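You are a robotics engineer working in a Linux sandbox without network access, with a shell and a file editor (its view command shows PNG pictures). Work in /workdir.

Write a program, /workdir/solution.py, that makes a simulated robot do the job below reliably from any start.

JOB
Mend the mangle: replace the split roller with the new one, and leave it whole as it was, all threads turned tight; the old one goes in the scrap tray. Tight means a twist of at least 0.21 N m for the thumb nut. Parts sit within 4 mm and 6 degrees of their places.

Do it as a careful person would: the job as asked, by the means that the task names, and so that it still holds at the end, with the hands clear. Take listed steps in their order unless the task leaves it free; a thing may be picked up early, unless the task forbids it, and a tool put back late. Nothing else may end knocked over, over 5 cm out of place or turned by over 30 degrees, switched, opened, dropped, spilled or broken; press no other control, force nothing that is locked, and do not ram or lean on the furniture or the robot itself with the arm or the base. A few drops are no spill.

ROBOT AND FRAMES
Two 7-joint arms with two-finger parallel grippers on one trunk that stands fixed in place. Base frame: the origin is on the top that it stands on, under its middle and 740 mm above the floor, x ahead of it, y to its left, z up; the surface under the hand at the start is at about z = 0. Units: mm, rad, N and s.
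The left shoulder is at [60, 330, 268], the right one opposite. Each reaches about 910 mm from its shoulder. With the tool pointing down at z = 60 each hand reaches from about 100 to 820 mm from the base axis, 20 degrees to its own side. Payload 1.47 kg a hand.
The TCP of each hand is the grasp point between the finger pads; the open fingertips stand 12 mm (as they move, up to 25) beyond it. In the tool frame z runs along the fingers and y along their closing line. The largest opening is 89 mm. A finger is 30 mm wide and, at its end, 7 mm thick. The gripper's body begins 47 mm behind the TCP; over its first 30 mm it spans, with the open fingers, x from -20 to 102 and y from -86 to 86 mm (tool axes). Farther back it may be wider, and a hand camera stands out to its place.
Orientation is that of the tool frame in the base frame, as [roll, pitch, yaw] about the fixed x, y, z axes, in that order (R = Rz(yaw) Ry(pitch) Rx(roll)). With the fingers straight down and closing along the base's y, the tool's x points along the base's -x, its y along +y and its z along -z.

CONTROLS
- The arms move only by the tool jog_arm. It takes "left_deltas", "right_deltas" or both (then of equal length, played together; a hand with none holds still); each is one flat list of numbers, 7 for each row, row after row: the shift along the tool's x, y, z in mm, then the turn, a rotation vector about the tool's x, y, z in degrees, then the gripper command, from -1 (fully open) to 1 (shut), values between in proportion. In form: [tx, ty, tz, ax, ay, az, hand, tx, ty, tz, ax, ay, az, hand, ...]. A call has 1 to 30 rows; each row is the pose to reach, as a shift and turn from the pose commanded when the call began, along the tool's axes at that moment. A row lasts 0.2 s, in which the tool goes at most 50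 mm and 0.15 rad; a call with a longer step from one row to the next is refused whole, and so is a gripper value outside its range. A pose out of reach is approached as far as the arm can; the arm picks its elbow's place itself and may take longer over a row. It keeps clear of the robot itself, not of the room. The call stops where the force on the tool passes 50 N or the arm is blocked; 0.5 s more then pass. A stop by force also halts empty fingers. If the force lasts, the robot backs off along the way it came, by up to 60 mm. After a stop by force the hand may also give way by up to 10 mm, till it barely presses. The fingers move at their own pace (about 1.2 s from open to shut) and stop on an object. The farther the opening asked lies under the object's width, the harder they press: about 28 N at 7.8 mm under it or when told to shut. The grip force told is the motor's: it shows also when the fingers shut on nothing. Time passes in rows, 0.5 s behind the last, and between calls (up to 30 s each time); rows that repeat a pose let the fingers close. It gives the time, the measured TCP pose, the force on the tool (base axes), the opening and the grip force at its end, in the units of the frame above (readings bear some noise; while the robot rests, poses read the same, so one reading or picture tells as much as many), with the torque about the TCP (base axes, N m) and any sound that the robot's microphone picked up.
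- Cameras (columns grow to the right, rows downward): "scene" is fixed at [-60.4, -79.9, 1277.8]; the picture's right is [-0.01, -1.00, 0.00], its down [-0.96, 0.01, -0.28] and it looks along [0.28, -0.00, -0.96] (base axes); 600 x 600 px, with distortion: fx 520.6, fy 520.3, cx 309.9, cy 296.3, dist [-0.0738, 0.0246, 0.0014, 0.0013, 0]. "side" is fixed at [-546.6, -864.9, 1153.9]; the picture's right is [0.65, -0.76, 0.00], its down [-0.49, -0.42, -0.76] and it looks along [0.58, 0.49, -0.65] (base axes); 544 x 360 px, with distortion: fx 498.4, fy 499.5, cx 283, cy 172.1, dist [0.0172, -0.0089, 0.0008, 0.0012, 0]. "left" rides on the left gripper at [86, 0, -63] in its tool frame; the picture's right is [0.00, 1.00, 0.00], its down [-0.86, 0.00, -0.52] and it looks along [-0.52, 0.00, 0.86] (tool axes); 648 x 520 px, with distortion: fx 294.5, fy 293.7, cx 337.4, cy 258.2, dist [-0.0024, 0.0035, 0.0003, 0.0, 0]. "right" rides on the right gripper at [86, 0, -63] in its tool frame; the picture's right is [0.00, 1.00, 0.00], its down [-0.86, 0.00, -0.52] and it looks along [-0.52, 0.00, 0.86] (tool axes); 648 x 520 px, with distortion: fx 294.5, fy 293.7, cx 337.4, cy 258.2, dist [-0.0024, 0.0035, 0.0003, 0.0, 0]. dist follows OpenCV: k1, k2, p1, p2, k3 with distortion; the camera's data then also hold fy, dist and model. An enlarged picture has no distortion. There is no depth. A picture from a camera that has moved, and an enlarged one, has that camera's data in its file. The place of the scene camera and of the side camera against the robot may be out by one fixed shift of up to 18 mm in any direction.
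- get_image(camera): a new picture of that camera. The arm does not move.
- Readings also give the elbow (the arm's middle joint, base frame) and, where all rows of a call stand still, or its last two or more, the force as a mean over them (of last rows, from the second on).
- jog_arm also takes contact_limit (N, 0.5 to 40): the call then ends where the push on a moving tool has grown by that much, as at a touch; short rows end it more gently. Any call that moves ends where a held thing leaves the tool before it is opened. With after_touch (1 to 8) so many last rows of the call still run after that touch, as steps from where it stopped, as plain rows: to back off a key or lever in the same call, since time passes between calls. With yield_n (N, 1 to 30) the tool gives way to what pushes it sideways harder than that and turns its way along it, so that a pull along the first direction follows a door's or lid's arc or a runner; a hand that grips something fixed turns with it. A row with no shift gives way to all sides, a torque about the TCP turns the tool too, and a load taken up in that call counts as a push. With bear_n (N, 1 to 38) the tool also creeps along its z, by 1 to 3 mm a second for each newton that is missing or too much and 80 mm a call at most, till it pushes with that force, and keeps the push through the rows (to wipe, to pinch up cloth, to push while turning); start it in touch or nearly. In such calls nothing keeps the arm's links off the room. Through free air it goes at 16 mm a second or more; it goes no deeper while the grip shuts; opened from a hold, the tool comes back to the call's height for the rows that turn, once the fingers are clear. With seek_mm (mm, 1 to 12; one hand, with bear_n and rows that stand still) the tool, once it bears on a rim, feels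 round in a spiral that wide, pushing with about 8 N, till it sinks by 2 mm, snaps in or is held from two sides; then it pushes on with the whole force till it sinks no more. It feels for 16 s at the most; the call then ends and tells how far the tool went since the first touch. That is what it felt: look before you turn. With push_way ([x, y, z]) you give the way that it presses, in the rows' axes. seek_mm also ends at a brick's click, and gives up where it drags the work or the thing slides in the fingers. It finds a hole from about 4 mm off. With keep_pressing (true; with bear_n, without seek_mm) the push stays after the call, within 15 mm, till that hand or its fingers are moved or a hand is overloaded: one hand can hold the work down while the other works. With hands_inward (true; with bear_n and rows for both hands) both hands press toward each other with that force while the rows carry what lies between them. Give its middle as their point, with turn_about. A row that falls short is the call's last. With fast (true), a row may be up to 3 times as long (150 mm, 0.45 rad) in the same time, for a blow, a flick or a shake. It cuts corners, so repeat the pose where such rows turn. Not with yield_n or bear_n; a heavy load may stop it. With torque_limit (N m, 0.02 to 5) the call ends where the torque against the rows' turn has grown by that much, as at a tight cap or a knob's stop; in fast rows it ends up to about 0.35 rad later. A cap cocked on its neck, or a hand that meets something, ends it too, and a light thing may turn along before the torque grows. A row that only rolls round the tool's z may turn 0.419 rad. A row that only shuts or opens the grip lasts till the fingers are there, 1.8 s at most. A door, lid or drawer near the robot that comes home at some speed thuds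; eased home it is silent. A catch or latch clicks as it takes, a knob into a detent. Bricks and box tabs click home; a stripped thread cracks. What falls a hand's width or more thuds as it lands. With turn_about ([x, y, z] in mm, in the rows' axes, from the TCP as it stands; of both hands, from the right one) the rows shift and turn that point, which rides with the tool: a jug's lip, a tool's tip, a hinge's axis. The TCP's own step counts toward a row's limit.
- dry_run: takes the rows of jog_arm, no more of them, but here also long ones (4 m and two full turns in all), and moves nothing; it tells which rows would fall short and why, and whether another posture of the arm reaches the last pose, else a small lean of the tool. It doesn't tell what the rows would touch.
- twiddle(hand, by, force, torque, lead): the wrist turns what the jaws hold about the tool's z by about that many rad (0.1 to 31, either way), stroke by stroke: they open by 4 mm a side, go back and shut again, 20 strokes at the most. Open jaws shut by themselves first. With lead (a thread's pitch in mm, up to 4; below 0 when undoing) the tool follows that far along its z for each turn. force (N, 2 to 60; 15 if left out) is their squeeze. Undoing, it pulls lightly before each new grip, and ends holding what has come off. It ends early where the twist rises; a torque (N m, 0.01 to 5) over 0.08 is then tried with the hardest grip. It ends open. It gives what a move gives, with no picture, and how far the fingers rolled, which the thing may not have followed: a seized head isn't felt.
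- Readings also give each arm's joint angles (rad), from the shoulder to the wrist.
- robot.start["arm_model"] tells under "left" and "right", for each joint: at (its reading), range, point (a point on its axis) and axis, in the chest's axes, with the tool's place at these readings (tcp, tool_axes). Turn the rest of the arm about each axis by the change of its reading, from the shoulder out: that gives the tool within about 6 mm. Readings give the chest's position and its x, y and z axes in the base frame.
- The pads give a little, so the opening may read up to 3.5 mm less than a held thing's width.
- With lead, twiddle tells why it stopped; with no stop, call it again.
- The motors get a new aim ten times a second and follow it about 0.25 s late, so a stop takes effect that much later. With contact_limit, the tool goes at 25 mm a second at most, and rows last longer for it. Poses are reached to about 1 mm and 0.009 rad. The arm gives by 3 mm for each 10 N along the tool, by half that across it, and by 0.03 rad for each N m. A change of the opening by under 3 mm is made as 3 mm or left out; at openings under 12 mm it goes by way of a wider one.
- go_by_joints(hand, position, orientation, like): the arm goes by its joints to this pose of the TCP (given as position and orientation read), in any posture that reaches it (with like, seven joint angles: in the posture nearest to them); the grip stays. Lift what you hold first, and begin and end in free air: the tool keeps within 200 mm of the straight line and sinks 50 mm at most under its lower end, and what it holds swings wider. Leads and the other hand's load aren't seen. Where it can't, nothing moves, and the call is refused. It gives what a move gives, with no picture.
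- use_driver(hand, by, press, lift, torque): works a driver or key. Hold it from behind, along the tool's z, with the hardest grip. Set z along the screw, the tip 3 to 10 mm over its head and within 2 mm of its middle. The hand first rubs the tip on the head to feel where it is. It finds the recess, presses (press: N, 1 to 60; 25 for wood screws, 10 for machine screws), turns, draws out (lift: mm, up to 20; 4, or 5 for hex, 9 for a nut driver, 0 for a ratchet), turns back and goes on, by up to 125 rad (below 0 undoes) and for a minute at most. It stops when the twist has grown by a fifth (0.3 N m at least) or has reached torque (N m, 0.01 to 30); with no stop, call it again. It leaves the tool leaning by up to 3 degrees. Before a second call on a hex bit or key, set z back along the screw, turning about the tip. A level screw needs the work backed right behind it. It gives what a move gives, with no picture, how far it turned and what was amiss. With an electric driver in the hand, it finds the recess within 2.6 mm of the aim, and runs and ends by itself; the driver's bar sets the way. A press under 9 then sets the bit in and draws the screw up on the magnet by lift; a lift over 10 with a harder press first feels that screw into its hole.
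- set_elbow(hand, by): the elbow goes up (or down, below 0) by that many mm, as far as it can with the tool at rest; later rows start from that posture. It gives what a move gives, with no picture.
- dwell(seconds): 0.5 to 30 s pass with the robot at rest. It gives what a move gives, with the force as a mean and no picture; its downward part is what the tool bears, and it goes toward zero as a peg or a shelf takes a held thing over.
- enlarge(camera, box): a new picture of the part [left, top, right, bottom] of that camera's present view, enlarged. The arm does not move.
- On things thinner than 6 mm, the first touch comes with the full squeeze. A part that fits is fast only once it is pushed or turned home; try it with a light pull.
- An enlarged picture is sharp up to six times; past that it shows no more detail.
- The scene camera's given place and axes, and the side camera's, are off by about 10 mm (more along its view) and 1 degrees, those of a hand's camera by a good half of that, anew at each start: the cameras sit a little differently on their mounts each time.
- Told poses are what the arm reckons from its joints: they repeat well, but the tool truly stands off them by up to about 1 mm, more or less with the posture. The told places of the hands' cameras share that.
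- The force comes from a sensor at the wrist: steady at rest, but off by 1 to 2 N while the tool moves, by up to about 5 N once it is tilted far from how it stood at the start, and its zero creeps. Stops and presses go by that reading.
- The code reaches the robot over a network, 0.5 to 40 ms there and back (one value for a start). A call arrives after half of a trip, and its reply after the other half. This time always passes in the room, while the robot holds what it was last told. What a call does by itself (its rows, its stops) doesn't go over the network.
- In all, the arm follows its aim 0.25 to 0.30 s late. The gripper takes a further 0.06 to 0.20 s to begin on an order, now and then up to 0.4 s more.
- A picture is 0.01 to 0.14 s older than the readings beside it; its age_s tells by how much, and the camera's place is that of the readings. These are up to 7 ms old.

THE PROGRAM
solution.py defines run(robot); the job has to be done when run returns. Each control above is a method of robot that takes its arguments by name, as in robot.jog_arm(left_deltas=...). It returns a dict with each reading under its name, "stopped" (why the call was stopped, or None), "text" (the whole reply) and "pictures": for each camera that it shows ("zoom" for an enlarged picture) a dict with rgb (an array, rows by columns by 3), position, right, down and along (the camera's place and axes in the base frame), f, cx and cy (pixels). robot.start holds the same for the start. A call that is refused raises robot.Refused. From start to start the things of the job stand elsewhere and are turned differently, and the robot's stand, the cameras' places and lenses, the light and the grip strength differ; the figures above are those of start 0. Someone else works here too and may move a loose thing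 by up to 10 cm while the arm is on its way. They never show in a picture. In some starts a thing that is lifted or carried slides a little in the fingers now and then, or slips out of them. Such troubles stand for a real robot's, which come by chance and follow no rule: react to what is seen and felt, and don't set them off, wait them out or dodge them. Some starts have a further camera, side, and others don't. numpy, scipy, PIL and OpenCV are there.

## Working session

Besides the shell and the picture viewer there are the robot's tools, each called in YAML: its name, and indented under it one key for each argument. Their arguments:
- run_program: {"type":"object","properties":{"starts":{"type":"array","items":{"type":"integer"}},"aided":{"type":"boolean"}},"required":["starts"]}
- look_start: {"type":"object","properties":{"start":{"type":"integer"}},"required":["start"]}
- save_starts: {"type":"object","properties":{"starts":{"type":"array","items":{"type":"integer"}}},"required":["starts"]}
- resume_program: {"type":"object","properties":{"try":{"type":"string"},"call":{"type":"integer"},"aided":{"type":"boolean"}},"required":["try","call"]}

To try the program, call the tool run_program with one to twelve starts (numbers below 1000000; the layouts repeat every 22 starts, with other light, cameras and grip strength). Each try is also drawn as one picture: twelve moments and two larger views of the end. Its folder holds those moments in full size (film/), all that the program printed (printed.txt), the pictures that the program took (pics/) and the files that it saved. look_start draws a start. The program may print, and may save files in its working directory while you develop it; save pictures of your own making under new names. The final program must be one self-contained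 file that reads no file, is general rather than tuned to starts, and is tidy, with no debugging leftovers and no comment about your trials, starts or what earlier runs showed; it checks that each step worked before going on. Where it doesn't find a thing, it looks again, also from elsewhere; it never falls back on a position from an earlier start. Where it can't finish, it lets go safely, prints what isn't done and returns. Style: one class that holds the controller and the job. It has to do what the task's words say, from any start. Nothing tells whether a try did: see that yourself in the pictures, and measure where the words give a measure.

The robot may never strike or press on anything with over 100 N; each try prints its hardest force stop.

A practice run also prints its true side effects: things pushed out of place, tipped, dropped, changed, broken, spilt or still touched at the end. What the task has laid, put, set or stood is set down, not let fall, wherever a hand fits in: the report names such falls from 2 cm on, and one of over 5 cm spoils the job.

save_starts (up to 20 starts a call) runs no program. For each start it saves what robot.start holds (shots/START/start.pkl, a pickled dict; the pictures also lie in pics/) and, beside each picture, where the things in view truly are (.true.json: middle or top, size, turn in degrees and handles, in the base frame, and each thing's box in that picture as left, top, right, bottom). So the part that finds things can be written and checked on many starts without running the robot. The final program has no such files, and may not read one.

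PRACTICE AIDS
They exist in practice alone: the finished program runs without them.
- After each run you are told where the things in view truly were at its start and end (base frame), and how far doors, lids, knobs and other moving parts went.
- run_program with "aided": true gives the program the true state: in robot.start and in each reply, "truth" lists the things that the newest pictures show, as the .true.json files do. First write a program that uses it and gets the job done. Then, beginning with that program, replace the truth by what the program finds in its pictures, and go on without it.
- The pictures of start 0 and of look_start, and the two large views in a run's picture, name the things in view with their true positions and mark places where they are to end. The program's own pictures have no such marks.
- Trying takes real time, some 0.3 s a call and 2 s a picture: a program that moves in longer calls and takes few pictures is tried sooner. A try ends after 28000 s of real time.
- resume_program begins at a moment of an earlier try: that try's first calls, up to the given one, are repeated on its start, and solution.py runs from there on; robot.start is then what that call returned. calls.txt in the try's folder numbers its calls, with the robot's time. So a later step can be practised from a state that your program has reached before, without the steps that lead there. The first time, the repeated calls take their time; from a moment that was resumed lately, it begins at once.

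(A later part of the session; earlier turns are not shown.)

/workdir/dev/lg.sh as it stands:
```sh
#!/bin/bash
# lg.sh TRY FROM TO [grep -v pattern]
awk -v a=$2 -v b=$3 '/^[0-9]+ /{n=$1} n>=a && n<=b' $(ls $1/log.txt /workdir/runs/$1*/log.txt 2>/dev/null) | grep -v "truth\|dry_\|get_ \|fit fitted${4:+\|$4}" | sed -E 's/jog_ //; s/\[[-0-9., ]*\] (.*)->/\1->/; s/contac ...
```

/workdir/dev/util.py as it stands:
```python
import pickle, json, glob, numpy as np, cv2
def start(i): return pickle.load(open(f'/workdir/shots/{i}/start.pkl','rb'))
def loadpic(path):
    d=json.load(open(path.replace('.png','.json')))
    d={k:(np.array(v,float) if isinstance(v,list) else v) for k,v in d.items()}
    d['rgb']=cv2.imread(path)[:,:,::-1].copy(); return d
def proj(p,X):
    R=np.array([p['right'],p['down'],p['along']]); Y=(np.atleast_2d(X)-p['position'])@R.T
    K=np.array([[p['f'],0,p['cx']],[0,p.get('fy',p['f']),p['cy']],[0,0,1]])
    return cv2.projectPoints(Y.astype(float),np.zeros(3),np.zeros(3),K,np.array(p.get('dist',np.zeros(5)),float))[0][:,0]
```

run_program:
  starts: [100,101,102,103,104,105,106,107,108,109,110,111]
  aided: true

```text
start 100: the program ran to its end; ended at 317 s after 164 calls; force stops 0; side effects: mg split is still touched; picture: runs/018_start100/film.png
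truly, at the start (base frame, mm): mangle frame middle [429.0, -61.0, 117.0], turned 6.0 degrees; crank roller middle [460.0, -58.0, 64.0], turned 6.0 degrees; new roller middle [850.0, 50.0, 34.0], turned 90.0 degrees; bearing block middle [309.0, -73.0, 160.0], turned -174.0 degrees; bearing block middle [549.0, -48.0, 160.0], turned 6.0 degrees; leaf spring middle [429.0, -61.0, 190.0], turned 6.0 degrees; top bar middle [429.0, -61.0, 210.0], turned 6.0 degrees; thumb nut middle [312.0, -94.0, 227.0], turned 6.0 degrees; thumb nut middle [546.0, -28.0, 227.0], turned 6.0 degrees; split roller middle [429.0, -61.0, 129.0], turned 6.0 degrees; scrap top [180.0, 50.0, 4.0], turned 5.0 degrees
truly, at the end (base frame, mm): mangle frame middle [429.0, -61.0, 117.0], turned 6.0 degrees; crank roller middle [460.0, -58.0, 64.0], turned 6.0 degrees; new roller middle [850.0, 50.0, 34.0], turned 90.0 degrees; bearing block middle [328.0, 324.0, 26.0], turned 126.0 degrees; bearing block middle [424.0, 323.0, 26.0], turned 6.0 degrees; leaf spring middle [424.0, 252.0, 11.0], turned 6.0 degrees; top bar middle [424.0, 133.0, 8.0], turned 6.0 degrees; thumb nut middle [424.0, -274.0, 9.0], turned 41.0 degrees; thumb nut middle [568.0, -251.0, 9.0], turned 23.0 degrees; split roller middle [10.0, 116.0, 367.0], turned 92.0 degrees; scrap top [180.0, 50.0, 4.0], turned 5.0 degrees; scrap tray middle [180.0, 50.0, 15.0], turned 5.0 degrees
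[56] Done: take off the first thumb nut.
[82] Done: take off the second thumb nut.
[98] Done: take off the top bar.
[117] Done: take off the leaf spring.
[133] Done: take off the first bearing block.
[149] Done: take off the second bearing block.
[160] Trying again: the left arm fell short of its way.
[162] Trying again: the left hand finds no way with the split roller.
[164] Trying again: the left hand finds no way with the split roller.
[164] Trying again: the left hand finds no way with the split roller.
[164] Trying again: the left hand finds no way with the split roller.
[164] Trying again: the left hand finds no way with the split roller.
[164] Trying again: the left hand finds no way with the split roller.
[164] Trying again: the left hand finds no way with the split roller.
[164] Traceback (most recent call last):
  File "solution.py", line 1659, in bring
    self.set_down(part, place if direct else None)
    ~~~~~~~~~~~~~^^^^^^^^^^^^^^^^^^^^^^^^^^^^^^^^^
  File "solution.py", line 1474, in set_down
    end, hover = self.carry(part, place)
                 ~~~~~~~~~~^^^^^^^^^^^^^
  File "solution.py", line 1451, in carry
    raise RuntimeError(f"the {hand} hand finds no way with the {part.name}")
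RuntimeError: the left hand finds no way with the split roller

During handling of the above exception, another exception occurred:

Traceback (most recent call last):
  File "solution.py", line 1792, in run
    body(NOW.mender)
    ~~~~^^^^^^^^^^^^
  File "solution.py", line 1788, in body
    def body(m): m.mend()
                 ~~~~~~^^
  File "solution.py", line 1674, in mend
    self.bring(*steps[0][:2])
    ~~~~~~~~~~^^^^^^^^^^^^^^^
  File "solution.py", line 1663, in bring
    print(f"Trying again: {snag}.")
    ~~~~~^^^^^^^^^^^^^^^^^^^^^^^^^^
  File "solution.py", line 1712, in print
    if NOW.tries > 7: raise KeyError("too many tries")
                      ^^^^^^^^^^^^^^^^^^^^^^^^^^^^^^^^
KeyError: 'too many tries'

[164] cpu 9 t 317.1

start 101: the program ran to its end; ended at 710 s after 409 calls; force stops 0; side effects: none; picture: runs/018_start101/film.png
truly, at the start (base frame, mm): mangle frame middle [208.0, 19.0, 117.0], turned -115.0 degrees; crank roller middle [195.0, -9.0, 64.0], turned -115.0 degrees; new roller middle [350.0, -250.0, 34.0], turned 0.0 degrees; bearing block middle [260.0, 127.0, 160.0], turned 65.0 degrees; bearing block middle [157.0, -90.0, 160.0], turned -115.0 degrees; leaf spring middle [208.0, 19.0, 190.0], turned -115.0 degrees; top bar middle [208.0, 19.0, 210.0], turned -115.0 degrees; thumb nut middle [241.0, 136.0, 227.0], turned -115.0 degrees; thumb nut middle [176.0, -99.0, 227.0], turned -115.0 degrees; split roller middle [208.0, 19.0, 129.0], turned -115.0 degrees; scrap top [338.0, 480.0, 4.0], turned -86.0 degrees
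truly, at the end (base frame, mm): mangle frame middle [208.0, 19.0, 117.0], turned -115.0 degrees; crank roller middle [195.0, -9.0, 64.0], turned -115.0 degrees; new roller middle [209.0, 19.0, 129.0], turned 64.0 degrees; bearing block middle [259.0, 128.0, 160.0], turned 65.0 degrees; bearing block middle [156.0, -90.0, 160.0], turned -115.0 degrees; leaf spring middle [208.0, 19.0, 189.0], turned -115.0 degrees; top bar middle [208.0, 19.0, 210.0], turned -115.0 degrees; thumb nut middle [241.0, 136.0, 227.0], turned -36.0 degrees; thumb nut middle [176.0, -98.0, 227.0], turned -139.0 degrees; split roller middle [336.0, 479.0, 26.0], turned -177.0 degrees; scrap top [338.0, 480.0, 4.0], turned -86.0 degrees
[61] Done: take off the first thumb nut.
[87] Done: take off the second thumb nut.
[103] Done: take off the top bar.
[119] Done: take off the leaf spring.
[139] Done: take off the first bearing block.
[155] Done: take off the second bearing block.
[172] Done: scrap the split roller.
[193] Done: put in the new roller.
[211] Done: put back the second bearing block.
[271] Done: put back the first bearing block.
[290] Done: put back the leaf spring.
[308] Done: put back the top bar.
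[352] Done: put back the second thumb nut.
[407] Done: put back the first thumb nut.
[409] cpu 20 t 710.4

start 102: the program ran to its end; ended at 107 s after 62 calls; force stops 0; side effects: none; picture: runs/018_start102/film.png
truly, at the start (base frame, mm): mangle frame middle [184.0, -27.0, 117.0], turned -80.0 degrees; crank roller middle [189.0, -57.0, 64.0], turned -80.0 degrees; new roller middle [300.0, -400.0, 34.0], turned 0.0 degrees; bearing block middle [162.0, 92.0, 160.0], turned 100.0 degrees; bearing block middle [205.0, -145.0, 160.0], turned -80.0 degrees; leaf spring middle [184.0, -27.0, 190.0], turned -80.0 degrees; top bar middle [184.0, -27.0, 210.0], turned -80.0 degrees; thumb nut middle [142.0, 88.0, 227.0], turned -80.0 degrees; thumb nut middle [225.0, -141.0, 227.0], turned -80.0 degrees; split roller middle [184.0, -27.0, 129.0], turned -80.0 degrees; scrap top [300.0, 367.0, 4.0], turned -96.0 degrees; mangle leaflet middle [565.0, -450.0, 133.0], turned -90.0 degrees; roller rest middle [300.0, -400.0, 19.0], turned -90.0 degrees
truly, at the end (base frame, mm): mangle frame middle [184.0, -27.0, 117.0], turned -80.0 degrees; crank roller middle [189.0, -57.0, 64.0], turned -80.0 degrees; new roller middle [300.0, -400.0, 34.0], turned 0.0 degrees; bearing block middle [162.0, 92.0, 160.0], turned 100.0 degrees; bearing block middle [205.0, -145.0, 160.0], turned -80.0 degrees; leaf spring middle [184.0, -27.0, 190.0], turned -80.0 degrees; top bar middle [184.0, -27.0, 210.0], turned -80.0 degrees; thumb nut middle [142.0, 88.0, 227.0], turned -80.0 degrees; thumb nut middle [225.0, -141.0, 227.0], turned -80.0 degrees; split roller middle [184.0, -27.0, 129.0], turned -80.0 degrees; scrap top [300.0, 367.0,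 4.0], turned -96.0 degrees
[60] Stopped: the scrap tray isn't to be seen. Not done: take off the first thumb nut, take off the second thumb nut, take off the top bar, take off the leaf spring, take off the first bearing block, take off the second bearing block, scrap the split roller, put in the new roller, put back the second bearing block, put back the first bearing block, put back the leaf spring, put back the top bar, put back the second thumb nut, put back the first thumb nut.
[62] cpu 7 t 107.0

start 103: the program ran to its end; ended at 724 s after 381 calls; force stops 0; side effects: none; picture: runs/018_start103/film.png
truly, at the start (base frame, mm): mangle frame middle [190.0, -96.0, 117.0], turned -70.0 degrees; crank roller middle [200.0, -125.0, 64.0], turned -70.0 degrees; new roller middle [300.0, -400.0, 34.0], turned 0.0 degrees; bearing block middle [150.0, 17.0, 160.0], turned 110.0 degrees; bearing block middle [230.0, -209.0, 160.0], turned -70.0 degrees; leaf spring middle [190.0, -96.0, 190.0], turned -70.0 degrees; top bar middle [190.0, -96.0, 210.0], turned -70.0 degrees; thumb nut middle [130.0, 10.0, 227.0], turned -70.0 degrees; thumb nut middle [250.0, -202.0, 227.0], turned -70.0 degrees; split roller middle [190.0, -96.0, 129.0], turned -70.0 degrees; scrap top [318.0, 364.0, 4.0], turned -71.0 degrees
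truly, at the end (base frame, mm): mangle frame middle [190.0, -96.0, 117.0], turned -70.0 degrees; crank roller middle [200.0, -125.0, 64.0], turned -70.0 degrees; new roller middle [190.0, -97.0, 129.0], turned -70.0 degrees; bearing block middle [150.0, 17.0, 160.0], turned 110.0 degrees; bearing block middle [230.0, -210.0, 160.0], turned -71.0 degrees; leaf spring middle [190.0, -96.0, 189.0], turned -70.0 degrees; top bar middle [189.0, -95.0, 210.0], turned -71.0 degrees; thumb nut middle [130.0, 10.0, 227.0], turned -58.0 degrees; thumb nut middle [250.0, -202.0, 227.0], turned 16.0 degrees; split roller middle [321.0, 361.0, 26.0], turned 19.0 degrees; scrap top [318.0, 364.0, 4.0], turned -71.0 degrees
[59] Done: take off the first thumb nut.
[85] Done: take off the second thumb nut.
[101] Done: take off the top bar.
[121] Done: take off the leaf spring.
[138] Done: take off the first bearing block.
[157] Done: take off the second bearing block.
[176] Done: scrap the split roller.
[201] Done: put in the new roller.
[247] Done: put back the second bearing block.
[267] Done: put back the first bearing block.
[285] Done: put back the leaf spring.
[307] Done: put back the top bar.
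[340] Done: put back the second thumb nut.
[379] Done: put back the first thumb nut.
[381] cpu 18 t 724.0

start 104: the program ran to its end; ended at 705 s after 373 calls; force stops 0; side effects: none; picture: runs/018_start104/film.png
truly, at the start (base frame, mm): mangle frame middle [482.0, -114.0, 117.0], turned 15.0 degrees; crank roller middle [512.0, -106.0, 64.0], turned 15.0 degrees; new roller middle [850.0, 50.0, 34.0], turned 90.0 degrees; bearing block middle [366.0, -144.0, 160.0], turned -165.0 degrees; bearing block middle [599.0, -84.0, 160.0], turned 15.0 degrees; leaf spring middle [482.0, -114.0, 190.0], turned 15.0 degrees; top bar middle [482.0, -114.0, 210.0], turned 15.0 degrees; thumb nut middle [371.0, -164.0, 227.0], turned 15.0 degrees; thumb nut middle [593.0, -64.0, 227.0], turned 15.0 degrees; split roller middle [482.0, -114.0, 129.0], turned 15.0 degrees; scrap top [143.0, 45.0, 4.0], turned -5.0 degrees
truly, at the end (base frame, mm): mangle frame middle [482.0, -114.0, 117.0], turned 14.0 degrees; crank roller middle [512.0, -106.0, 64.0], turned 14.0 degrees; new roller middle [482.0, -114.0, 129.0], turned 15.0 degrees; bearing block middle [366.0, -145.0, 160.0], turned -166.0 degrees; bearing block middle [599.0, -85.0, 160.0], turned 15.0 degrees; leaf spring middle [483.0, -114.0, 190.0], turned 14.0 degrees; top bar middle [483.0, -114.0, 210.0], turned 15.0 degrees; thumb nut middle [371.0, -164.0, 227.0], turned -43.0 degrees; thumb nut middle [593.0, -64.0, 227.0], turned -35.0 degrees; split roller middle [146.0, 51.0, 26.0], turned 86.0 degrees; scrap top [143.0, 46.0, 4.0], turned -5.0 degrees
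[63] Done: take off the first thumb nut.
[89] Done: take off the second thumb nut.
[100] Trying again: the top bar has slipped out of the fingers.
[106] Done: take off the top bar.
[122] Done: take off the leaf spring.
[138] Done: take off the first bearing block.
[154] Done: take off the second bearing block.
[171] Done: scrap the split roller.
[210] Done: put in the new roller.
[228] Done: put back the second bearing block.
[248] Done: put back the first bearing block.
[266] Done: put back the leaf spring.
[284] Done: put back the top bar.
[328] Done: put back the second thumb nut.
[370] Done: put back the first thumb nut.
[373] cpu 18 t 704.8

start 105: the program ran to its end; ended at 100 s after 62 calls; force stops 0; side effects: none; picture: runs/018_start105/film.png
truly, at the start (base frame, mm): mangle frame middle [180.0, 107.0, 117.0], turned -103.0 degrees; crank roller middle [173.0, 76.0, 64.0], turned -103.0 degrees; new roller middle [300.0, -300.0, 34.0], turned 0.0 degrees; bearing block middle [207.0, 224.0, 160.0], turned 77.0 degrees; bearing block middle [152.0, -11.0, 160.0], turned -103.0 degrees; leaf spring middle [180.0, 107.0, 190.0], turned -103.0 degrees; top bar middle [180.0, 107.0, 210.0], turned -103.0 degrees; thumb nut middle [186.0, 228.0, 227.0], turned -103.0 degrees; thumb nut middle [173.0, -15.0, 227.0], turned -103.0 degrees; split roller middle [180.0, 107.0, 129.0], turned -103.0 degrees; scrap top [317.0, 445.0, 4.0], turned -97.0 degrees
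truly, at the end (base frame, mm): mangle frame middle [180.0, 107.0, 117.0], turned -103.0 degrees; crank roller middle [173.0, 76.0, 64.0], turned -103.0 degrees; new roller middle [300.0, -300.0, 34.0], turned 0.0 degrees; bearing block middle [207.0, 224.0, 160.0], turned 77.0 degrees; bearing block middle [152.0, -11.0, 160.0], turned -103.0 degrees; leaf spring middle [180.0, 107.0, 190.0], turned -103.0 degrees; top bar middle [180.0, 107.0, 210.0], turned -103.0 degrees; thumb nut middle [186.0, 228.0, 227.0], turned -103.0 degrees; thumb nut middle [173.0, -15.0, 227.0], turned -103.0 degrees; split roller middle [180.0, 107.0, 129.0], turned -103.0 degrees; scrap top [317.0, 445.0, 4.0], turned -97.0 degrees
[60] Stopped: the scrap tray isn't to be seen. Not done: take off the first thumb nut, take off the second thumb nut, take off the top bar, take off the leaf spring, take off the first bearing block, take off the second bearing block, scrap the split roller, put in the new roller, put back the second bearing block, put back the first bearing block, put back the leaf spring, put back the top bar, put back the second thumb nut, put back the first thumb nut.
[62] cpu 7 t 99.9

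start 106: the program ran to its end; ended at 759 s after 426 calls; force stops 0; side effects: none; picture: runs/018_start106/film.png
truly, at the start (base frame, mm): mangle frame middle [187.0, -98.0, 117.0], turned -81.0 degrees; crank roller middle [192.0, -129.0, 64.0], turned -81.0 degrees; new roller middle [235.0, -461.0, 29.0], turned -94.0 degrees; bearing block middle [168.0, 20.0, 160.0], turned 99.0 degrees; bearing block middle [206.0, -217.0, 160.0], turned -81.0 degrees; leaf spring middle [187.0, -98.0, 190.0], turned -81.0 degrees; top bar middle [187.0, -98.0, 210.0], turned -81.0 degrees; thumb nut middle [147.0, 17.0, 227.0], turned -81.0 degrees; thumb nut middle [226.0, -214.0, 227.0], turned -81.0 degrees; split roller middle [187.0, -98.0, 129.0], turned -81.0 degrees; scrap top [312.0, 268.0, 4.0], turned -112.0 degrees
truly, at the end (base frame, mm): mangle frame middle [187.0, -99.0, 117.0], turned -81.0 degrees; crank roller middle [192.0, -129.0, 64.0], turned -81.0 degrees; new roller middle [187.0, -99.0, 129.0], turned -81.0 degrees; bearing block middle [167.0, 21.0, 160.0], turned 99.0 degrees; bearing block middle [205.0, -218.0, 160.0], turned -81.0 degrees; leaf spring middle [187.0, -99.0, 189.0], turned -81.0 degrees; top bar middle [186.0, -98.0, 210.0], turned -81.0 degrees; thumb nut middle [147.0, 17.0, 227.0], turned -78.0 degrees; thumb nut middle [226.0, -214.0, 227.0], turned -98.0 degrees; split roller middle [314.0, 265.0, 26.0], turned -22.0 degrees; scrap top [312.0, 268.0, 4.0], turned -112.0 degrees
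[71] Done: take off the first thumb nut.
[97] Done: take off the second thumb nut.
[113] Done: take off the top bar.
[130] Done: take off the leaf spring.
[149] Done: take off the first bearing block.
[168] Done: take off the second bearing block.
[185] Done: scrap the split roller.
[214] Done: put in the new roller.
[259] Done: put back the second bearing block.
[277] Done: put back the first bearing block.
[299] Done: put back the leaf spring.
[317] Done: put back the top bar.
[363] Done: put back the second thumb nut.
[423] Done: put back the first thumb nut.
[426] cpu 20 t 759.0

start 107: the program ran to its end; ended at 761 s after 452 calls; force stops 0; side effects: none; picture: runs/018_start107/film.png
truly, at the start (base frame, mm): mangle frame middle [192.0, -105.0, 117.0], turned -71.0 degrees; crank roller middle [202.0, -135.0, 64.0], turned -71.0 degrees; new roller middle [300.0, -500.0, 34.0], turned 0.0 degrees; bearing block middle [154.0, 9.0, 160.0], turned 109.0 degrees; bearing block middle [231.0, -219.0, 160.0], turned -71.0 degrees; leaf spring middle [192.0, -105.0, 190.0], turned -71.0 degrees; top bar middle [192.0, -105.0, 210.0], turned -71.0 degrees; thumb nut middle [134.0, 2.0, 227.0], turned -71.0 degrees; thumb nut middle [250.0, -213.0, 227.0], turned -71.0 degrees; split roller middle [192.0, -105.0, 129.0], turned -71.0 degrees; scrap top [310.0, 217.0, 4.0], turned -101.0 degrees; mangle leaflet middle [567.0, -556.0, 133.0], turned -90.0 degrees; roller rest middle [300.0, -500.0, 19.0], turned -90.0 degrees
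truly, at the end (base frame, mm): mangle frame middle [192.0, -105.0, 117.0], turned -71.0 degrees; crank roller middle [202.0, -135.0, 64.0], turned -71.0 degrees; new roller middle [192.0, -105.0, 129.0], turned -71.0 degrees; bearing block middle [154.0, 9.0, 160.0], turned 109.0 degrees; bearing block middle [231.0, -220.0, 160.0], turned -71.0 degrees; leaf spring middle [193.0, -107.0, 189.0], turned -71.0 degrees; top bar middle [192.0, -105.0, 210.0], turned -72.0 degrees; thumb nut middle [134.0, 2.0, 227.0], turned -95.0 degrees; thumb nut middle [250.0, -213.0, 227.0], turned -62.0 degrees; split roller middle [305.0, 215.0, 26.0], turned 169.0 degrees; scrap top [310.0, 217.0, 4.0], turned -101.0 degrees
[55] Done: take off the first thumb nut.
[81] Done: take off the second thumb nut.
[97] Done: take off the top bar.
[114] Done: take off the leaf spring.
[133] Done: take off the first bearing block.
[152] Done: take off the second bearing block.
[225] Done: scrap the split roller.
[267] Done: put in the new roller.
[286] Done: put back the second bearing block.
[306] Trying again: the first bearing block doesn't sit in its place.
[327] Done: put back the first bearing block.
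[351] Done: put back the leaf spring.
[369] Done: put back the top bar.
[400] Done: put back the second thumb nut.
[449] Done: put back the first thumb nut.
[452] cpu 23 t 760.6

start 108: the program ran to its end; ended at 917 s after 516 calls; force stops 0; side effects: none; picture: runs/018_start108/film.png
truly, at the start (base frame, mm): mangle frame middle [185.0, 13.0, 117.0], turned -98.0 degrees; crank roller middle [181.0, -18.0, 64.0], turned -98.0 degrees; new roller middle [300.0, -400.0, 34.0], turned 0.0 degrees; bearing block middle [201.0, 132.0, 160.0], turned 82.0 degrees; bearing block middle [169.0, -106.0, 160.0], turned -98.0 degrees; leaf spring middle [185.0, 13.0, 190.0], turned -98.0 degrees; top bar middle [185.0, 13.0, 210.0], turned -98.0 degrees; thumb nut middle [180.0, 135.0, 227.0], turned -98.0 degrees; thumb nut middle [190.0, -109.0, 227.0], turned -98.0 degrees; split roller middle [185.0, 13.0, 129.0], turned -98.0 degrees; scrap top [312.0, 276.0, 4.0], turned -100.0 degrees
truly, at the end (base frame, mm): mangle frame middle [185.0, 13.0, 117.0], turned -98.0 degrees; crank roller middle [181.0, -18.0, 64.0], turned -98.0 degrees; new roller middle [184.0, 12.0, 129.0], turned -98.0 degrees; bearing block middle [201.0, 131.0, 160.0], turned 82.0 degrees; bearing block middle [169.0, -107.0, 160.0], turned -98.0 degrees; leaf spring middle [185.0, 13.0, 190.0], turned 82.0 degrees; top bar middle [185.0, 12.0, 210.0], turned -98.0 degrees; thumb nut middle [180.0, 134.0, 227.0], turned -149.0 degrees; thumb nut middle [190.0, -109.0, 227.0], turned -132.0 degrees; split roller middle [314.0, 279.0, 26.0], turned -10.0 degrees; scrap top [312.0, 276.0, 4.0], turned -100.0 degrees
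[55] Done: take off the first thumb nut.
[85] Done: take off the second thumb nut.
[101] Done: take off the top bar.
[117] Done: take off the leaf spring.
[133] Done: take off the first bearing block.
[149] Done: take off the second bearing block.
[166] Done: scrap the split roller.
[187] Done: put in the new roller.
[201] Trying again: the second bearing block has slipped out of the fingers.
solution.py:1194: UserWarning: Gimbal lock detected. Setting third angle to zero since it is not possible to uniquely determine all angles.
  if view and self.find(thing, views, 260):
solution.py:1241: UserWarning: Gimbal lock detected. Setting third angle to zero since it is not possible to uniquely determine all angles.
  elif self.find(thing, [view], 150):
[216] Trying again: the second bearing block has slipped out of the fingers.
[278] Done: put back the second bearing block.
[298] Done: put back the first bearing block.
[316] Done: put back the leaf spring.
[334] Done: put back the top bar.
[377] Done: put back the second thumb nut.
[388] Trying again: the first thumb nut has slipped out of the fingers.
[513] Done: put back the first thumb nut.
[516] cpu 39 t 916.9

start 109: the program ran to its end; ended at 674 s after 373 calls; force stops 0; side effects: none; picture: runs/018_start109/film.png
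truly, at the start (base frame, mm): mangle frame middle [175.0, 18.0, 117.0], turned -84.0 degrees; crank roller middle [178.0, -13.0, 64.0], turned -84.0 degrees; new roller middle [300.0, -300.0, 34.0], turned 0.0 degrees; bearing block middle [163.0, 138.0, 160.0], turned 96.0 degrees; bearing block middle [187.0, -101.0, 160.0], turned -84.0 degrees; leaf spring middle [175.0, 18.0, 190.0], turned -84.0 degrees; top bar middle [175.0, 18.0, 210.0], turned -84.0 degrees; thumb nut middle [142.0, 135.0, 227.0], turned -84.0 degrees; thumb nut middle [208.0, -99.0, 227.0], turned -84.0 degrees; split roller middle [175.0, 18.0, 129.0], turned -84.0 degrees; scrap top [294.0, 456.0, 4.0], turned -97.0 degrees
truly, at the end (base frame, mm): mangle frame middle [175.0, 18.0, 117.0], turned -84.0 degrees; crank roller middle [178.0, -13.0, 64.0], turned -84.0 degrees; new roller middle [176.0, 19.0, 129.0], turned -84.0 degrees; bearing block middle [163.0, 138.0, 160.0], turned 96.0 degrees; bearing block middle [187.0, -102.0, 160.0], turned -84.0 degrees; leaf spring middle [175.0, 18.0, 189.0], turned -84.0 degrees; top bar middle [176.0, 18.0, 210.0], turned -84.0 degrees; thumb nut middle [142.0, 136.0, 227.0], turned -92.0 degrees; thumb nut middle [208.0, -99.0, 227.0], turned -53.0 degrees; split roller middle [299.0, 453.0, 26.0], turned -7.0 degrees; scrap top [294.0, 456.0, 4.0], turned -97.0 degrees
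[70] Done: take off the first thumb nut.
[96] Done: take off the second thumb nut.
[112] Done: take off the top bar.
[128] Done: take off the leaf spring.
[144] Done: take off the first bearing block.
[160] Done: take off the second bearing block.
[177] Done: scrap the split roller.
[204] Done: put in the new roller.
[222] Done: put back the second bearing block.
[246] Done: put back the first bearing block.
[264] Done: put back the leaf spring.
[282] Done: put back the top bar.
[326] Done: put back the second thumb nut.
[371] Done: put back the first thumb nut.
[373] cpu 17 t 674.0

start 110: the program ran to its end; ended at 95 s after 65 calls; force stops 0; side effects: none; picture: runs/018_start110/film.png
truly, at the start (base frame, mm): mangle frame middle [151.0, 40.0, 117.0], turned -86.0 degrees; crank roller middle [153.0, 9.0, 64.0], turned -86.0 degrees; new roller middle [300.0, -400.0, 34.0], turned 0.0 degrees; bearing block middle [143.0, 159.0, 160.0], turned 94.0 degrees; bearing block middle [158.0, -80.0, 160.0], turned -86.0 degrees; top bar middle [151.0, 40.0, 210.0], turned -86.0 degrees; thumb nut middle [122.0, 158.0, 227.0], turned -86.0 degrees; thumb nut middle [179.0, -79.0, 227.0], turned -86.0 degrees; split roller middle [151.0, 40.0, 129.0], turned -86.0 degrees; scrap top [345.0, 371.0, 4.0], turned -96.0 degrees
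truly, at the end (base frame, mm): mangle frame middle [151.0, 40.0, 117.0], turned -86.0 degrees; crank roller middle [153.0, 9.0, 64.0], turned -86.0 degrees; new roller middle [300.0, -400.0, 34.0], turned 0.0 degrees; bearing block middle [143.0, 159.0, 160.0], turned 94.0 degrees; bearing block middle [158.0, -80.0, 160.0], turned -86.0 degrees; leaf spring middle [151.0, 40.0, 190.0], turned -86.0 degrees; top bar middle [151.0, 40.0, 210.0], turned -86.0 degrees; thumb nut middle [122.0, 158.0, 227.0], turned -86.0 degrees; thumb nut middle [179.0, -79.0, 227.0], turned -86.0 degrees; split roller middle [151.0, 40.0, 129.0], turned -86.0 degrees; scrap top [345.0, 371.0, 4.0], turned -96.0 degrees
[63] Stopped: the scrap tray isn't to be seen. Not done: take off the first thumb nut, take off the second thumb nut, take off the top bar, take off the leaf spring, take off the first bearing block, take off the second bearing block, scrap the split roller, put in the new roller, put back the second bearing block, put back the first bearing block, put back the leaf spring, put back the top bar, put back the second thumb nut, put back the first thumb nut.
[65] cpu 7 t 95.2

start 111: the program ran to its end; ended at 600 s after 369 calls; force stops 0; side effects: none; picture: runs/018_start111/film.png
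truly, at the start (base frame, mm): mangle frame middle [237.0, 245.0, 117.0], turned -83.0 degrees; crank roller middle [241.0, 215.0, 64.0], turned -83.0 degrees; new roller middle [273.0, -229.0, 30.0], turned -72.0 degrees; bearing block middle [222.0, 364.0, 160.0], turned 97.0 degrees; bearing block middle [253.0, 126.0, 160.0], turned -83.0 degrees; leaf spring middle [237.0, 245.0, 190.0], turned -83.0 degrees; top bar middle [237.0, 245.0, 210.0], turned -83.0 degrees; thumb nut middle [201.0, 362.0, 227.0], turned -83.0 degrees; thumb nut middle [273.0, 129.0, 227.0], turned -83.0 degrees; split roller middle [237.0, 245.0, 129.0], turned -83.0 degrees; scrap top [370.0, 516.0, 4.0], turned -97.0 degrees
truly, at the end (base frame, mm): mangle frame middle [236.0, 245.0, 117.0], turned -82.0 degrees; crank roller middle [241.0, 215.0, 64.0], turned -82.0 degrees; new roller middle [273.0, -229.0, 30.0], turned -72.0 degrees; bearing block middle [221.0, 364.0, 160.0], turned 98.0 degrees; bearing block middle [253.0, 126.0, 160.0], turned -82.0 degrees; leaf spring middle [237.0, 245.0, 190.0], turned -82.0 degrees; top bar middle [236.0, 245.0, 210.0], turned -82.0 degrees; thumb nut middle [200.0, 361.0, 227.0], turned -81.0 degrees; thumb nut middle [273.0, 129.0, 227.0], turned -82.0 degrees; split roller middle [237.0, 245.0, 129.0], turned -82.0 degrees; scrap top [370.0, 516.0, 4.0], turned -97.0 degrees
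[57] Trying again: the first thumb nut sticks in the mangle.
[59] Trying again: the first thumb nut has slipped out of the fingers.
[102] Trying again: the first thumb nut isn't to be seen.
[140] Trying again: the first thumb nut isn't to be seen.
[195] Trying again: the first thumb nut isn't to be seen.
[250] Trying again: the first thumb nut isn't to be seen.
[309] Trying again: the first thumb nut isn't to be seen.
[369] Trying again: the first thumb nut isn't to be seen.
[369] Traceback (most recent call last):
  File "solution.py", line 1655, in bring
    direct = part.hand is None and self.take(part, place)
                                   ~~~~~~~~~^^^^^^^^^^^^^
  File "solution.py", line 1395, in take
    taking, tool = self.approach(part, place)
                   ~~~~~~~~~~~~~^^^^^^^^^^^^^
  File "solution.py", line 1378, in approach
    planned, seen = part.pose, self.measure(part, self.look(hand))
                               ~~~~~~~~~~~~^^^^^^^^^^^^^^^^^^^^^^^
  File "solution.py", line 1243, in measure
    self.seek(self.frame if thing.seated else thing, [])
    ~~~~~~~~~^^^^^^^^^^^^^^^^^^^^^^^^^^^^^^^^^^^^^^^^^^^
  File "solution.py", line 1201, in seek
    raise RuntimeError(f"the {thing.name} isn't to be seen")
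RuntimeError: the first thumb nut isn't to be seen

During handling of the above exception, another exception occurred:

Traceback (most recent call last):
  File "solution.py", line 1792, in run
    body(NOW.mender)
    ~~~~^^^^^^^^^^^^
  File "solution.py", line 1788, in body
    def body(m): m.mend()
                 ~~~~~~^^
  File "solution.py", line 1674, in mend
    self.bring(*steps[0][:2])
    ~~~~~~~~~~^^^^^^^^^^^^^^^
  File "solution.py", line 1663, in bring
    print(f"Trying again: {snag}.")
    ~~~~~^^^^^^^^^^^^^^^^^^^^^^^^^^
  File "solution.py", line 1712, in print
    if NOW.tries > 7: raise KeyError("too many tries")
                      ^^^^^^^^^^^^^^^^^^^^^^^^^^^^^^^^
KeyError: 'too many tries'

[369] cpu 61 t 600.2
```

```bash
cd /workdir; for s in 102 105 110; do echo == $s; grep -n "find scrap" runs/018_start$s/log.txt | cut -c1-200; done; for s in 100 101 103 104 106 107 108 109 111; do echo == $s; grep "find scrap" runs/018_start$s/log.txt | cut -c1-200; done; cat dev/rec.py; cat dev/t5.py
```

```text
== 102
53:      find scrap tray False None [23, 27, 30]  was None shares [0.34, 0.24, 0.23]
58:      find scrap tray False None [27, 30, 33]  was None shares [0.4, 0.24, 0.23]
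64:      find scrap tray False None [30, 33, 37]  was None shares [0.4, 0.24, 0.23]
70:      find scrap tray False None [33, 37, 41]  was None shares [0.52, 0.34, 0.2]
75:      find scrap tray False None [37, 41, 44]  was None shares [0.53, 0.33, 0.19]
84:      find scrap tray False None [41, 44, 51]  was None shares [0.52, 0.33, 0.19]
90:      find scrap tray False None [44, 51, 55]  was None shares [0.52, 0.33, 0.19]
97:      find scrap tray False None [51, 55, 60]  was None shares [0.52, 0.33, 0.26]
== 105
54:      find scrap tray False None [24, 28, 31]  was None shares [0.49, 0.24]
59:      find scrap tray False None [28, 31, 34]  was None shares [0.49, 0.24]
65:      find scrap tray False None [31, 34, 38]  was None shares [0.49, 0.24]
70:      find scrap tray False None [34, 38, 41]  was None shares [0.49, 0.32, 0.3]
75:      find scrap tray False None [38, 41, 44]  was None shares [0.49, 0.32, 0.3]
85:      find scrap tray False None [41, 44, 52]  was None shares [0.49, 0.32, 0.3]
90:      find scrap tray False None [44, 52, 55]  was None shares [0.49, 0.32, 0.3]
97:      find scrap tray False None [52, 55, 60]  was None shares [0.49, 0.42, 0.3]
== 110
52:      find scrap tray False None [23, 26, 29]  was None shares [0.45, 0.38, 0.21]
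58:      find scrap tray False None [26, 29, 33]  was None shares [0.45, 0.38, 0.19]
65:      find scrap tray False None [29, 33, 38]  was None shares [0.45, 0.38, 0.19]
72:      find scrap tray False None [33, 38, 43]  was None shares [0.45, 0.35, 0.23]
77:      find scrap tray False None [38, 43, 46]  was None shares [0.45, 0.35, 0.23]
86:      find scrap tray False None [43, 46, 53]  was None shares [0.45, 0.35]
93:      find scrap tray False None [46, 53, 58]  was None shares [0.45, 0.35]
100:      find scrap tray False None [53, 58, 63]  was None shares [0.45, 0.35, 0.24]
== 100
      find scrap tray True None [23, 27, 30] (184.8 51.8 -0.0 | -0.0 0.0 94.5) was None shares [0.7, 0.56]
== 101
      find scrap tray True None [28, 32, 35] (335.8 479.8 -0.0 | 0.0 -0.0 -176.9) was None shares [0.61, 0.49, 0.36]
      find scrap tray True 150 [167] (335.9 478.5 -0.0 | 0.0 -0.0 -176.5) was (335.8 479.8 -0.0 | 0.0 -0.0 -176.9) shares [0.81, 0.61, 0.6]
== 103
      find scrap tray False None [23, 27, 30]  was None shares [0.44, 0.38, 0.24]
      find scrap tray True None [27, 30, 33] (315.6 368.9 -0.0 | 0.0 0.0 18.7) was None shares [0.6, 0.44, 0.24]
      find scrap tray True 150 [171] (320.3 361.3 -0.0 | -0.0 0.0 19.3) was (315.6 368.9 -0.0 | 0.0 0.0 18.7) shares [0.69, 0.43, 0.39]
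== 104
      find scrap tray False None [24, 27, 30]  was None shares [0.39, 0.33, 0.27]
      find scrap tray True None [27, 30, 34] (145.3 40.9 -0.0 | -0.0 0.0 85.5) was None shares [0.73, 0.58, 0.33]
      find scrap tray True 150 [166] (145.4 50.4 -0.0 | 0.0 0.0 86.1) was (145.3 40.9 -0.0 | -0.0 0.0 85.5) shares [0.8, 0.47, 0.44]
== 106
      find scrap tray False None [29, 33, 36]  was None shares [0.36, 0.32, 0.16]
      find scrap tray False None [33, 36, 39]  was None shares [0.39, 0.31, 0.16]
      find scrap tray False None [36, 39, 42]  was None shares [0.41, 0.39, 0.16]
      find scrap tray True None [39, 42, 45] (311.6 274.6 0.0 | -0.0 -0.0 157.9) was None shares [0.58, 0.5, 0.41]
      find scrap tray True 150 [180] (313.5 265.4 -0.0 | 0.0 -0.0 158.0) was (311.6 274.6 0.0 | -0.0 -0.0 157.9) shares [0.85, 0.6, 0.43]
== 107
      find scrap tray True None [22, 26, 29] (303.2 215.4 0.0 | 0.0 -0.0 169.0) was None shares [0.8, 0.47, 0.28]
      find scrap tray True 150 [165] (276.8 220.7 -0.0 | 0.0 -0.0 168.7) was (303.2 215.4 0.0 | 0.0 -0.0 169.0) shares [0.63, 0.58, 0.4]
      find scrap tray False 150 [210]  was (276.8 220.7 -0.0 | 0.0 -0.0 168.7) shares [0.51, 0.43, 0.38]
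      find scrap tray True 260 [215] (311.4 220.3 -0.0 | -0.0 -0.0 168.9) was (276.8 220.7 -0.0 | 0.0 -0.0 168.7) shares [0.76, 0.71]
      find scrap tray True 150 [220] (308.3 214.0 -0.0 | 0.0 -0.0 169.1) was (311.4 220.3 -0.0 | -0.0 -0.0 168.9) shares [0.8, 0.71, 0.64]
== 108
      find scrap tray True None [23, 26, 29] (310.3 273.1 -0.0 | -0.0 -0.0 169.8) was None shares [0.69, 0.44, 0.43]
      find scrap tray True 150 [161] (312.5 279.9 -0.0 | -0.0 0.0 170.1) was (310.3 273.1 -0.0 | -0.0 -0.0 169.8) shares [0.75, 0.61, 0.43]
== 109
      find scrap tray False None [23, 27, 30]  was None shares [0.42, 0.3]
      find scrap tray False None [27, 30, 33]  was None shares [0.42, 0.3]
      find scrap tray False None [30, 33, 38]  was None shares [0.42, 0.3]
      find scrap tray True None [33, 38, 43] (291.0 461.2 -0.0 | -0.0 -0.0 172.8) was None shares [0.6, 0.41]
      find scrap tray True 150 [172] (298.7 453.2 -0.0 | -0.0 0.0 173.5) was (291.0 461.2 -0.0 | -0.0 -0.0 172.8) shares [0.73, 0.72, 0.57]
== 111
      find scrap tray True None [21, 25, 28] (366.7 513.6 -0.0 | -0.0 -0.0 173.9) was None shares [0.6, 0.47, 0.34]
import sys,pickle,glob,json,numpy as np,cv2
sys.path.insert(0,'/workdir/dev')
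from plain import *
from util import loadpic
np.set_printoptions(precision=2,suppress=True,linewidth=200)
def load(name):
    d=glob.glob(f'/workdir/runs/{name}*')[0]; r=Record(**pickle.load(open(d+'/record.pkl','rb'))); r.dir=d
    first=r.replies[0].get('first',0)
    files=sorted((f for f in glob.glob(d+'/pics/*.png') if not f.split('/')[-1].startswith('000')),key=lambda f:int(f.split('/')[-1].split('_')[0]))
    calls=[i+first for i,x in enumerate(r.replies) if x.get('name') in('get_image','enlarge')]
    files=files[len(files)-len(calls):]
    r.files={(c,r.replies[c-first]['kw']['camera']):f for c,f in zip(calls,files)}
    for h in HANDS: r.files[0,h]=f'{d}/pics/000_{h}.png'
    r.first=first
    return r
def tool_of(x,h):
    p=shift(*x[h+'_position']); p[:3,:3]=Rotation.from_euler('xyz',x[h+'_orientation']).as_matrix(); return p
def reading(r,c):
    c-=r.first
    while 'left_position' not in r.replies[c]: c-=1
    return r.replies[c]
def overlay(r,f,scale=1.5,crop=False,k=0):
    c,h,pose,px,out=f['views'][k]; v=view_of(loadpic(r.files[c,h]))
    im=cv2.resize(v.rgb,None,fx=scale,fy=scale,interpolation=cv2.INTER_CUBIC)
    for q,o in zip(px,out): cv2.circle(im,tuple(int(v) for v in np.rint(((q+0.5)*scale-0.5)*16)),12,(255,0,0) if o else (255,0,255),-1,cv2.LINE_AA,4)
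    if crop and len(px):
        a=np.maximum((px.min(0)-25)*scale,0).astype(int); b=((px.max(0)+25)*scale).astype(int); im=im[a[1]:b[1],a[0]:b[0]].copy()
    cv2.putText(im,'%d %s %s %.2f n%d'%(c,f['name'],f['who'][-8:],f['share'],f['count']),(3,14),0,0.5,(255,255,0),1)
    return im
def sheet(ims,cols,path='/workdir/pics/m.png'):
    h=max(i.shape[0] for i in ims); w=max(i.shape[1] for i in ims); ims=[np.pad(i,((0,h-i.shape[0]),(0,w-i.shape[1]),(0,0))) for i in ims]
    while len(ims)%cols: ims.append(ims[0]*0)
    cv2.imwrite(path,np.vstack([np.hstack(ims[i:i+cols]) for i in range(0,len(ims),cols)])[:,:,::-1])
if __name__=='__main__':
    r=load(sys.argv[1]); scale=float(sys.argv[2]); cols=int(sys.argv[3]); ims=[]
    for a in sys.argv[4:]:
        c,_,name=a.partition(':'); crop=name.endswith('+'); name=name.rstrip('+')
        fs=[f for f in r.fits if f['n']==int(c) and f['name'].startswith(name)]
        if fs:
            f=max(fs,key=lambda f:f['share']); ims+=[overlay(r,f,scale,crop,k) for k in range(len(f['views']))]
        else: ims.append(cv2.resize(loadpic([v for k,v in r.files.items() if k[0]==int(c)][0])['rgb'],None,fx=scale,fy=scale))
    sheet(ims,cols)
import sys,time; sys.path.insert(0,'/workdir/dev')
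import rec, pickle, plain as P
from rec import *
def mender_at(r,n):
    st={**r.replies[0],'pictures':{h:loadpic(f'{r.dir}/pics/000_{h}.png') for h in HANDS}}
    m=P.Mender(Record(start=st)); d=pickle.loads(r.states[n])
    m.bare=np.unpackbits(d.pop('bare'))[:m.bare.size].reshape(m.bare.shape)>0
    for t,s in zip(m.things,d.pop('things')): t.__dict__.update(s)
    m.__dict__.update(d); m.reply=reading(r,n); return m
def view_at(r,m,c):
    h=r.replies[c-r.first]['kw']['camera']; m.reply=reading(r,c); return m.view(h,{'pictures':{h:loadpic(r.files[c,h])}})
def brief(pose): return "(%.1f %.1f %.1f | %.1f %.1f %.1f)"%(*pose[:3,3],*Rotation.from_matrix(pose[:3,:3]).as_euler("xyz",degrees=True))
def verbose():
    f=P.fit_pose
    def g(*a,**k):
        fit=f(*a,**k); print('     fit',brief(fit.pose),'%.2f'%fit.share,fit.count); return fit
    P.fit_pose=g
if __name__=='__main__':
    import warnings; warnings.simplefilter('ignore')
    r=load('014'); verbose()
    for c in (169,177,179,181,184):
        m=mender_at(r,176); v=view_at(r,m,c); t=time.time(); b=m.things[9]
        print(c,m.find(b,[v],150),brief(b.pose),'%.1f s'%(time.time()-t))
```

```bash
cd /workdir; W=220 dev/lg.sh 018_start111 36 62
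```

```text
41 t55 L unscrew>stroke 20r -> [202.6,361.5,247.1] (-0.1 -0.1 -155.7) F[-0.1,0.4,-0.5] T[-0.07,-0.01,0.01] w40.1 
42 t56 L unscrew>stroke 26r -> [202.2,361.7,246.6] (0.0 0.0 -155.6) F[-0.1,0.5,-0.4] T[-0.08,-0.01,0.01] w40.1 
43 t57 L unscrew>stroke 26r -> [202.2,361.7,246.6] (0.0 0.0 -155.6) F[0.0,0.5,-0.4] T[-0.08,0.0,0.01] w40.1 
44 t58 L unscrew>stroke 26r -> [202.2,361.7,246.6] (0.0 0.0 -155.6) F[0.0,0.5,-0.3] T[-0.07,0.01,0.01] w40.1 
45 t59 L unscrew>stroke 26r -> [202.2,361.7,246.6] (0.0 0.0 -155.6) F[-0.1,0.5,-0.4] T[-0.08,0.01,0.01] w40.1 
46 t60 L unscrew>stroke 26r -> [202.2,361.7,246.6] (0.0 0.0 -155.6) F[-0.1,0.5,-0.4] T[-0.09,-0.01,0.01] w40.1 
47 t61 L unscrew>stroke 26r -> [202.2,361.7,246.6] (0.0 0.0 -155.6) F[0.0,0.5,-0.2] T[-0.07,0.02,0.01] w40.1 
48 t62 L unscrew>stroke 26r -> [202.2,361.7,246.6] (0.0 0.0 -155.6) F[0.0,0.5,-0.3] T[-0.08,0.0,0.0] w40.1 
49 t63 L take>unscrew 4r {'cl': 5} -> [202.1,361.8,247.1] (0.0 0.0 -155.7) F[1.9,0.1,-3.2] T[0.08,0.15,-0.06] w29.3 
50 t64 L rise>move 4r {'cl': 8.6} -> [202.1,361.8,247.2] (-0.1 0.0 -155.7) F[-2.0,1.1,-0.1] T[-0.33,-0.13,0.0] w29.3 STOP 2 
51 t65 L draw_out>move 1r -> [202.1,361.8,247.2] (-0.0 0.1 -155.7) F[-0.3,1.3,1.9] T[-0.08,0.14,0.02] w29.3 
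52 t66 L rise>move 4r {'cl': 8.6} -> [202.1,361.8,247.2] (-0.0 0.0 -155.7) F[-0.1,0.9,-0.1] T[-0.15,-0.09,0.02] w29.3 STOP 3 
53 t67 L draw_out>move 1r -> [202.1,361.8,247.2] (-0.0 0.0 -155.7) F[-1.2,0.8,2.5] T[-0.26,-0.12,0.02] w29.3 
54 t68 L rise>move 4r {'cl': 8.6} -> [201.8,362.0,247.1] (-0.0 0.0 -155.7) F[0.8,-0.6,0.2] T[0.14,0.2,-0.1] w29.3 STOP 3 
55 t69 L draw_out>move 1r -> [201.8,362.0,247.1] (-0.0 0.0 -155.7) F[0.1,-0.3,1.5] T[0.16,0.2,-0.09] w29.3 
56 t70 L rise>move 4r {'cl': 8.6} -> [201.9,362.0,247.1] (-0.1 0.0 -155.7) F[1.1,0.7,-0.4] T[-0.04,0.16,-0.01] w29.3 STOP 3 
57 t70 L draw_out>move 1r -> [201.9,362.0,247.1] (-0.1 0.0 -155.7) F[-0.5,1.4,1.4] T[-0.18,-0.01,0.1] w29.3 
##### Trying again: the first thumb nut sticks in the mangle.
59 t72 L bring>back_off 3r -> [201.4,362.0,315.1] (-0.0 0.2 -155.6) F[0.4,0.7,-0.5] T[-0.08,0.08,0.01] w0.0 STOP 3 (left hand): the held thing left the tool; the commanded pose is now the measured one
##### Trying again: the first thumb nut has slipped out of the fingers.
60 t73 L back_off>grip 1r -> [201.5,362.1,315.0] (-0.0 0.1 -155.7) F[0.34,0.48,-0.32] T[-0.06,0.06,0.0] w42.4 
62 t74 L bring>back_off 3r -> [201.4,361.8,390.8] (-0.0 0.2 -155.7) F[0.3,0.7,-0.4] T[-0.1,0.04,0.0] w42.4 
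```

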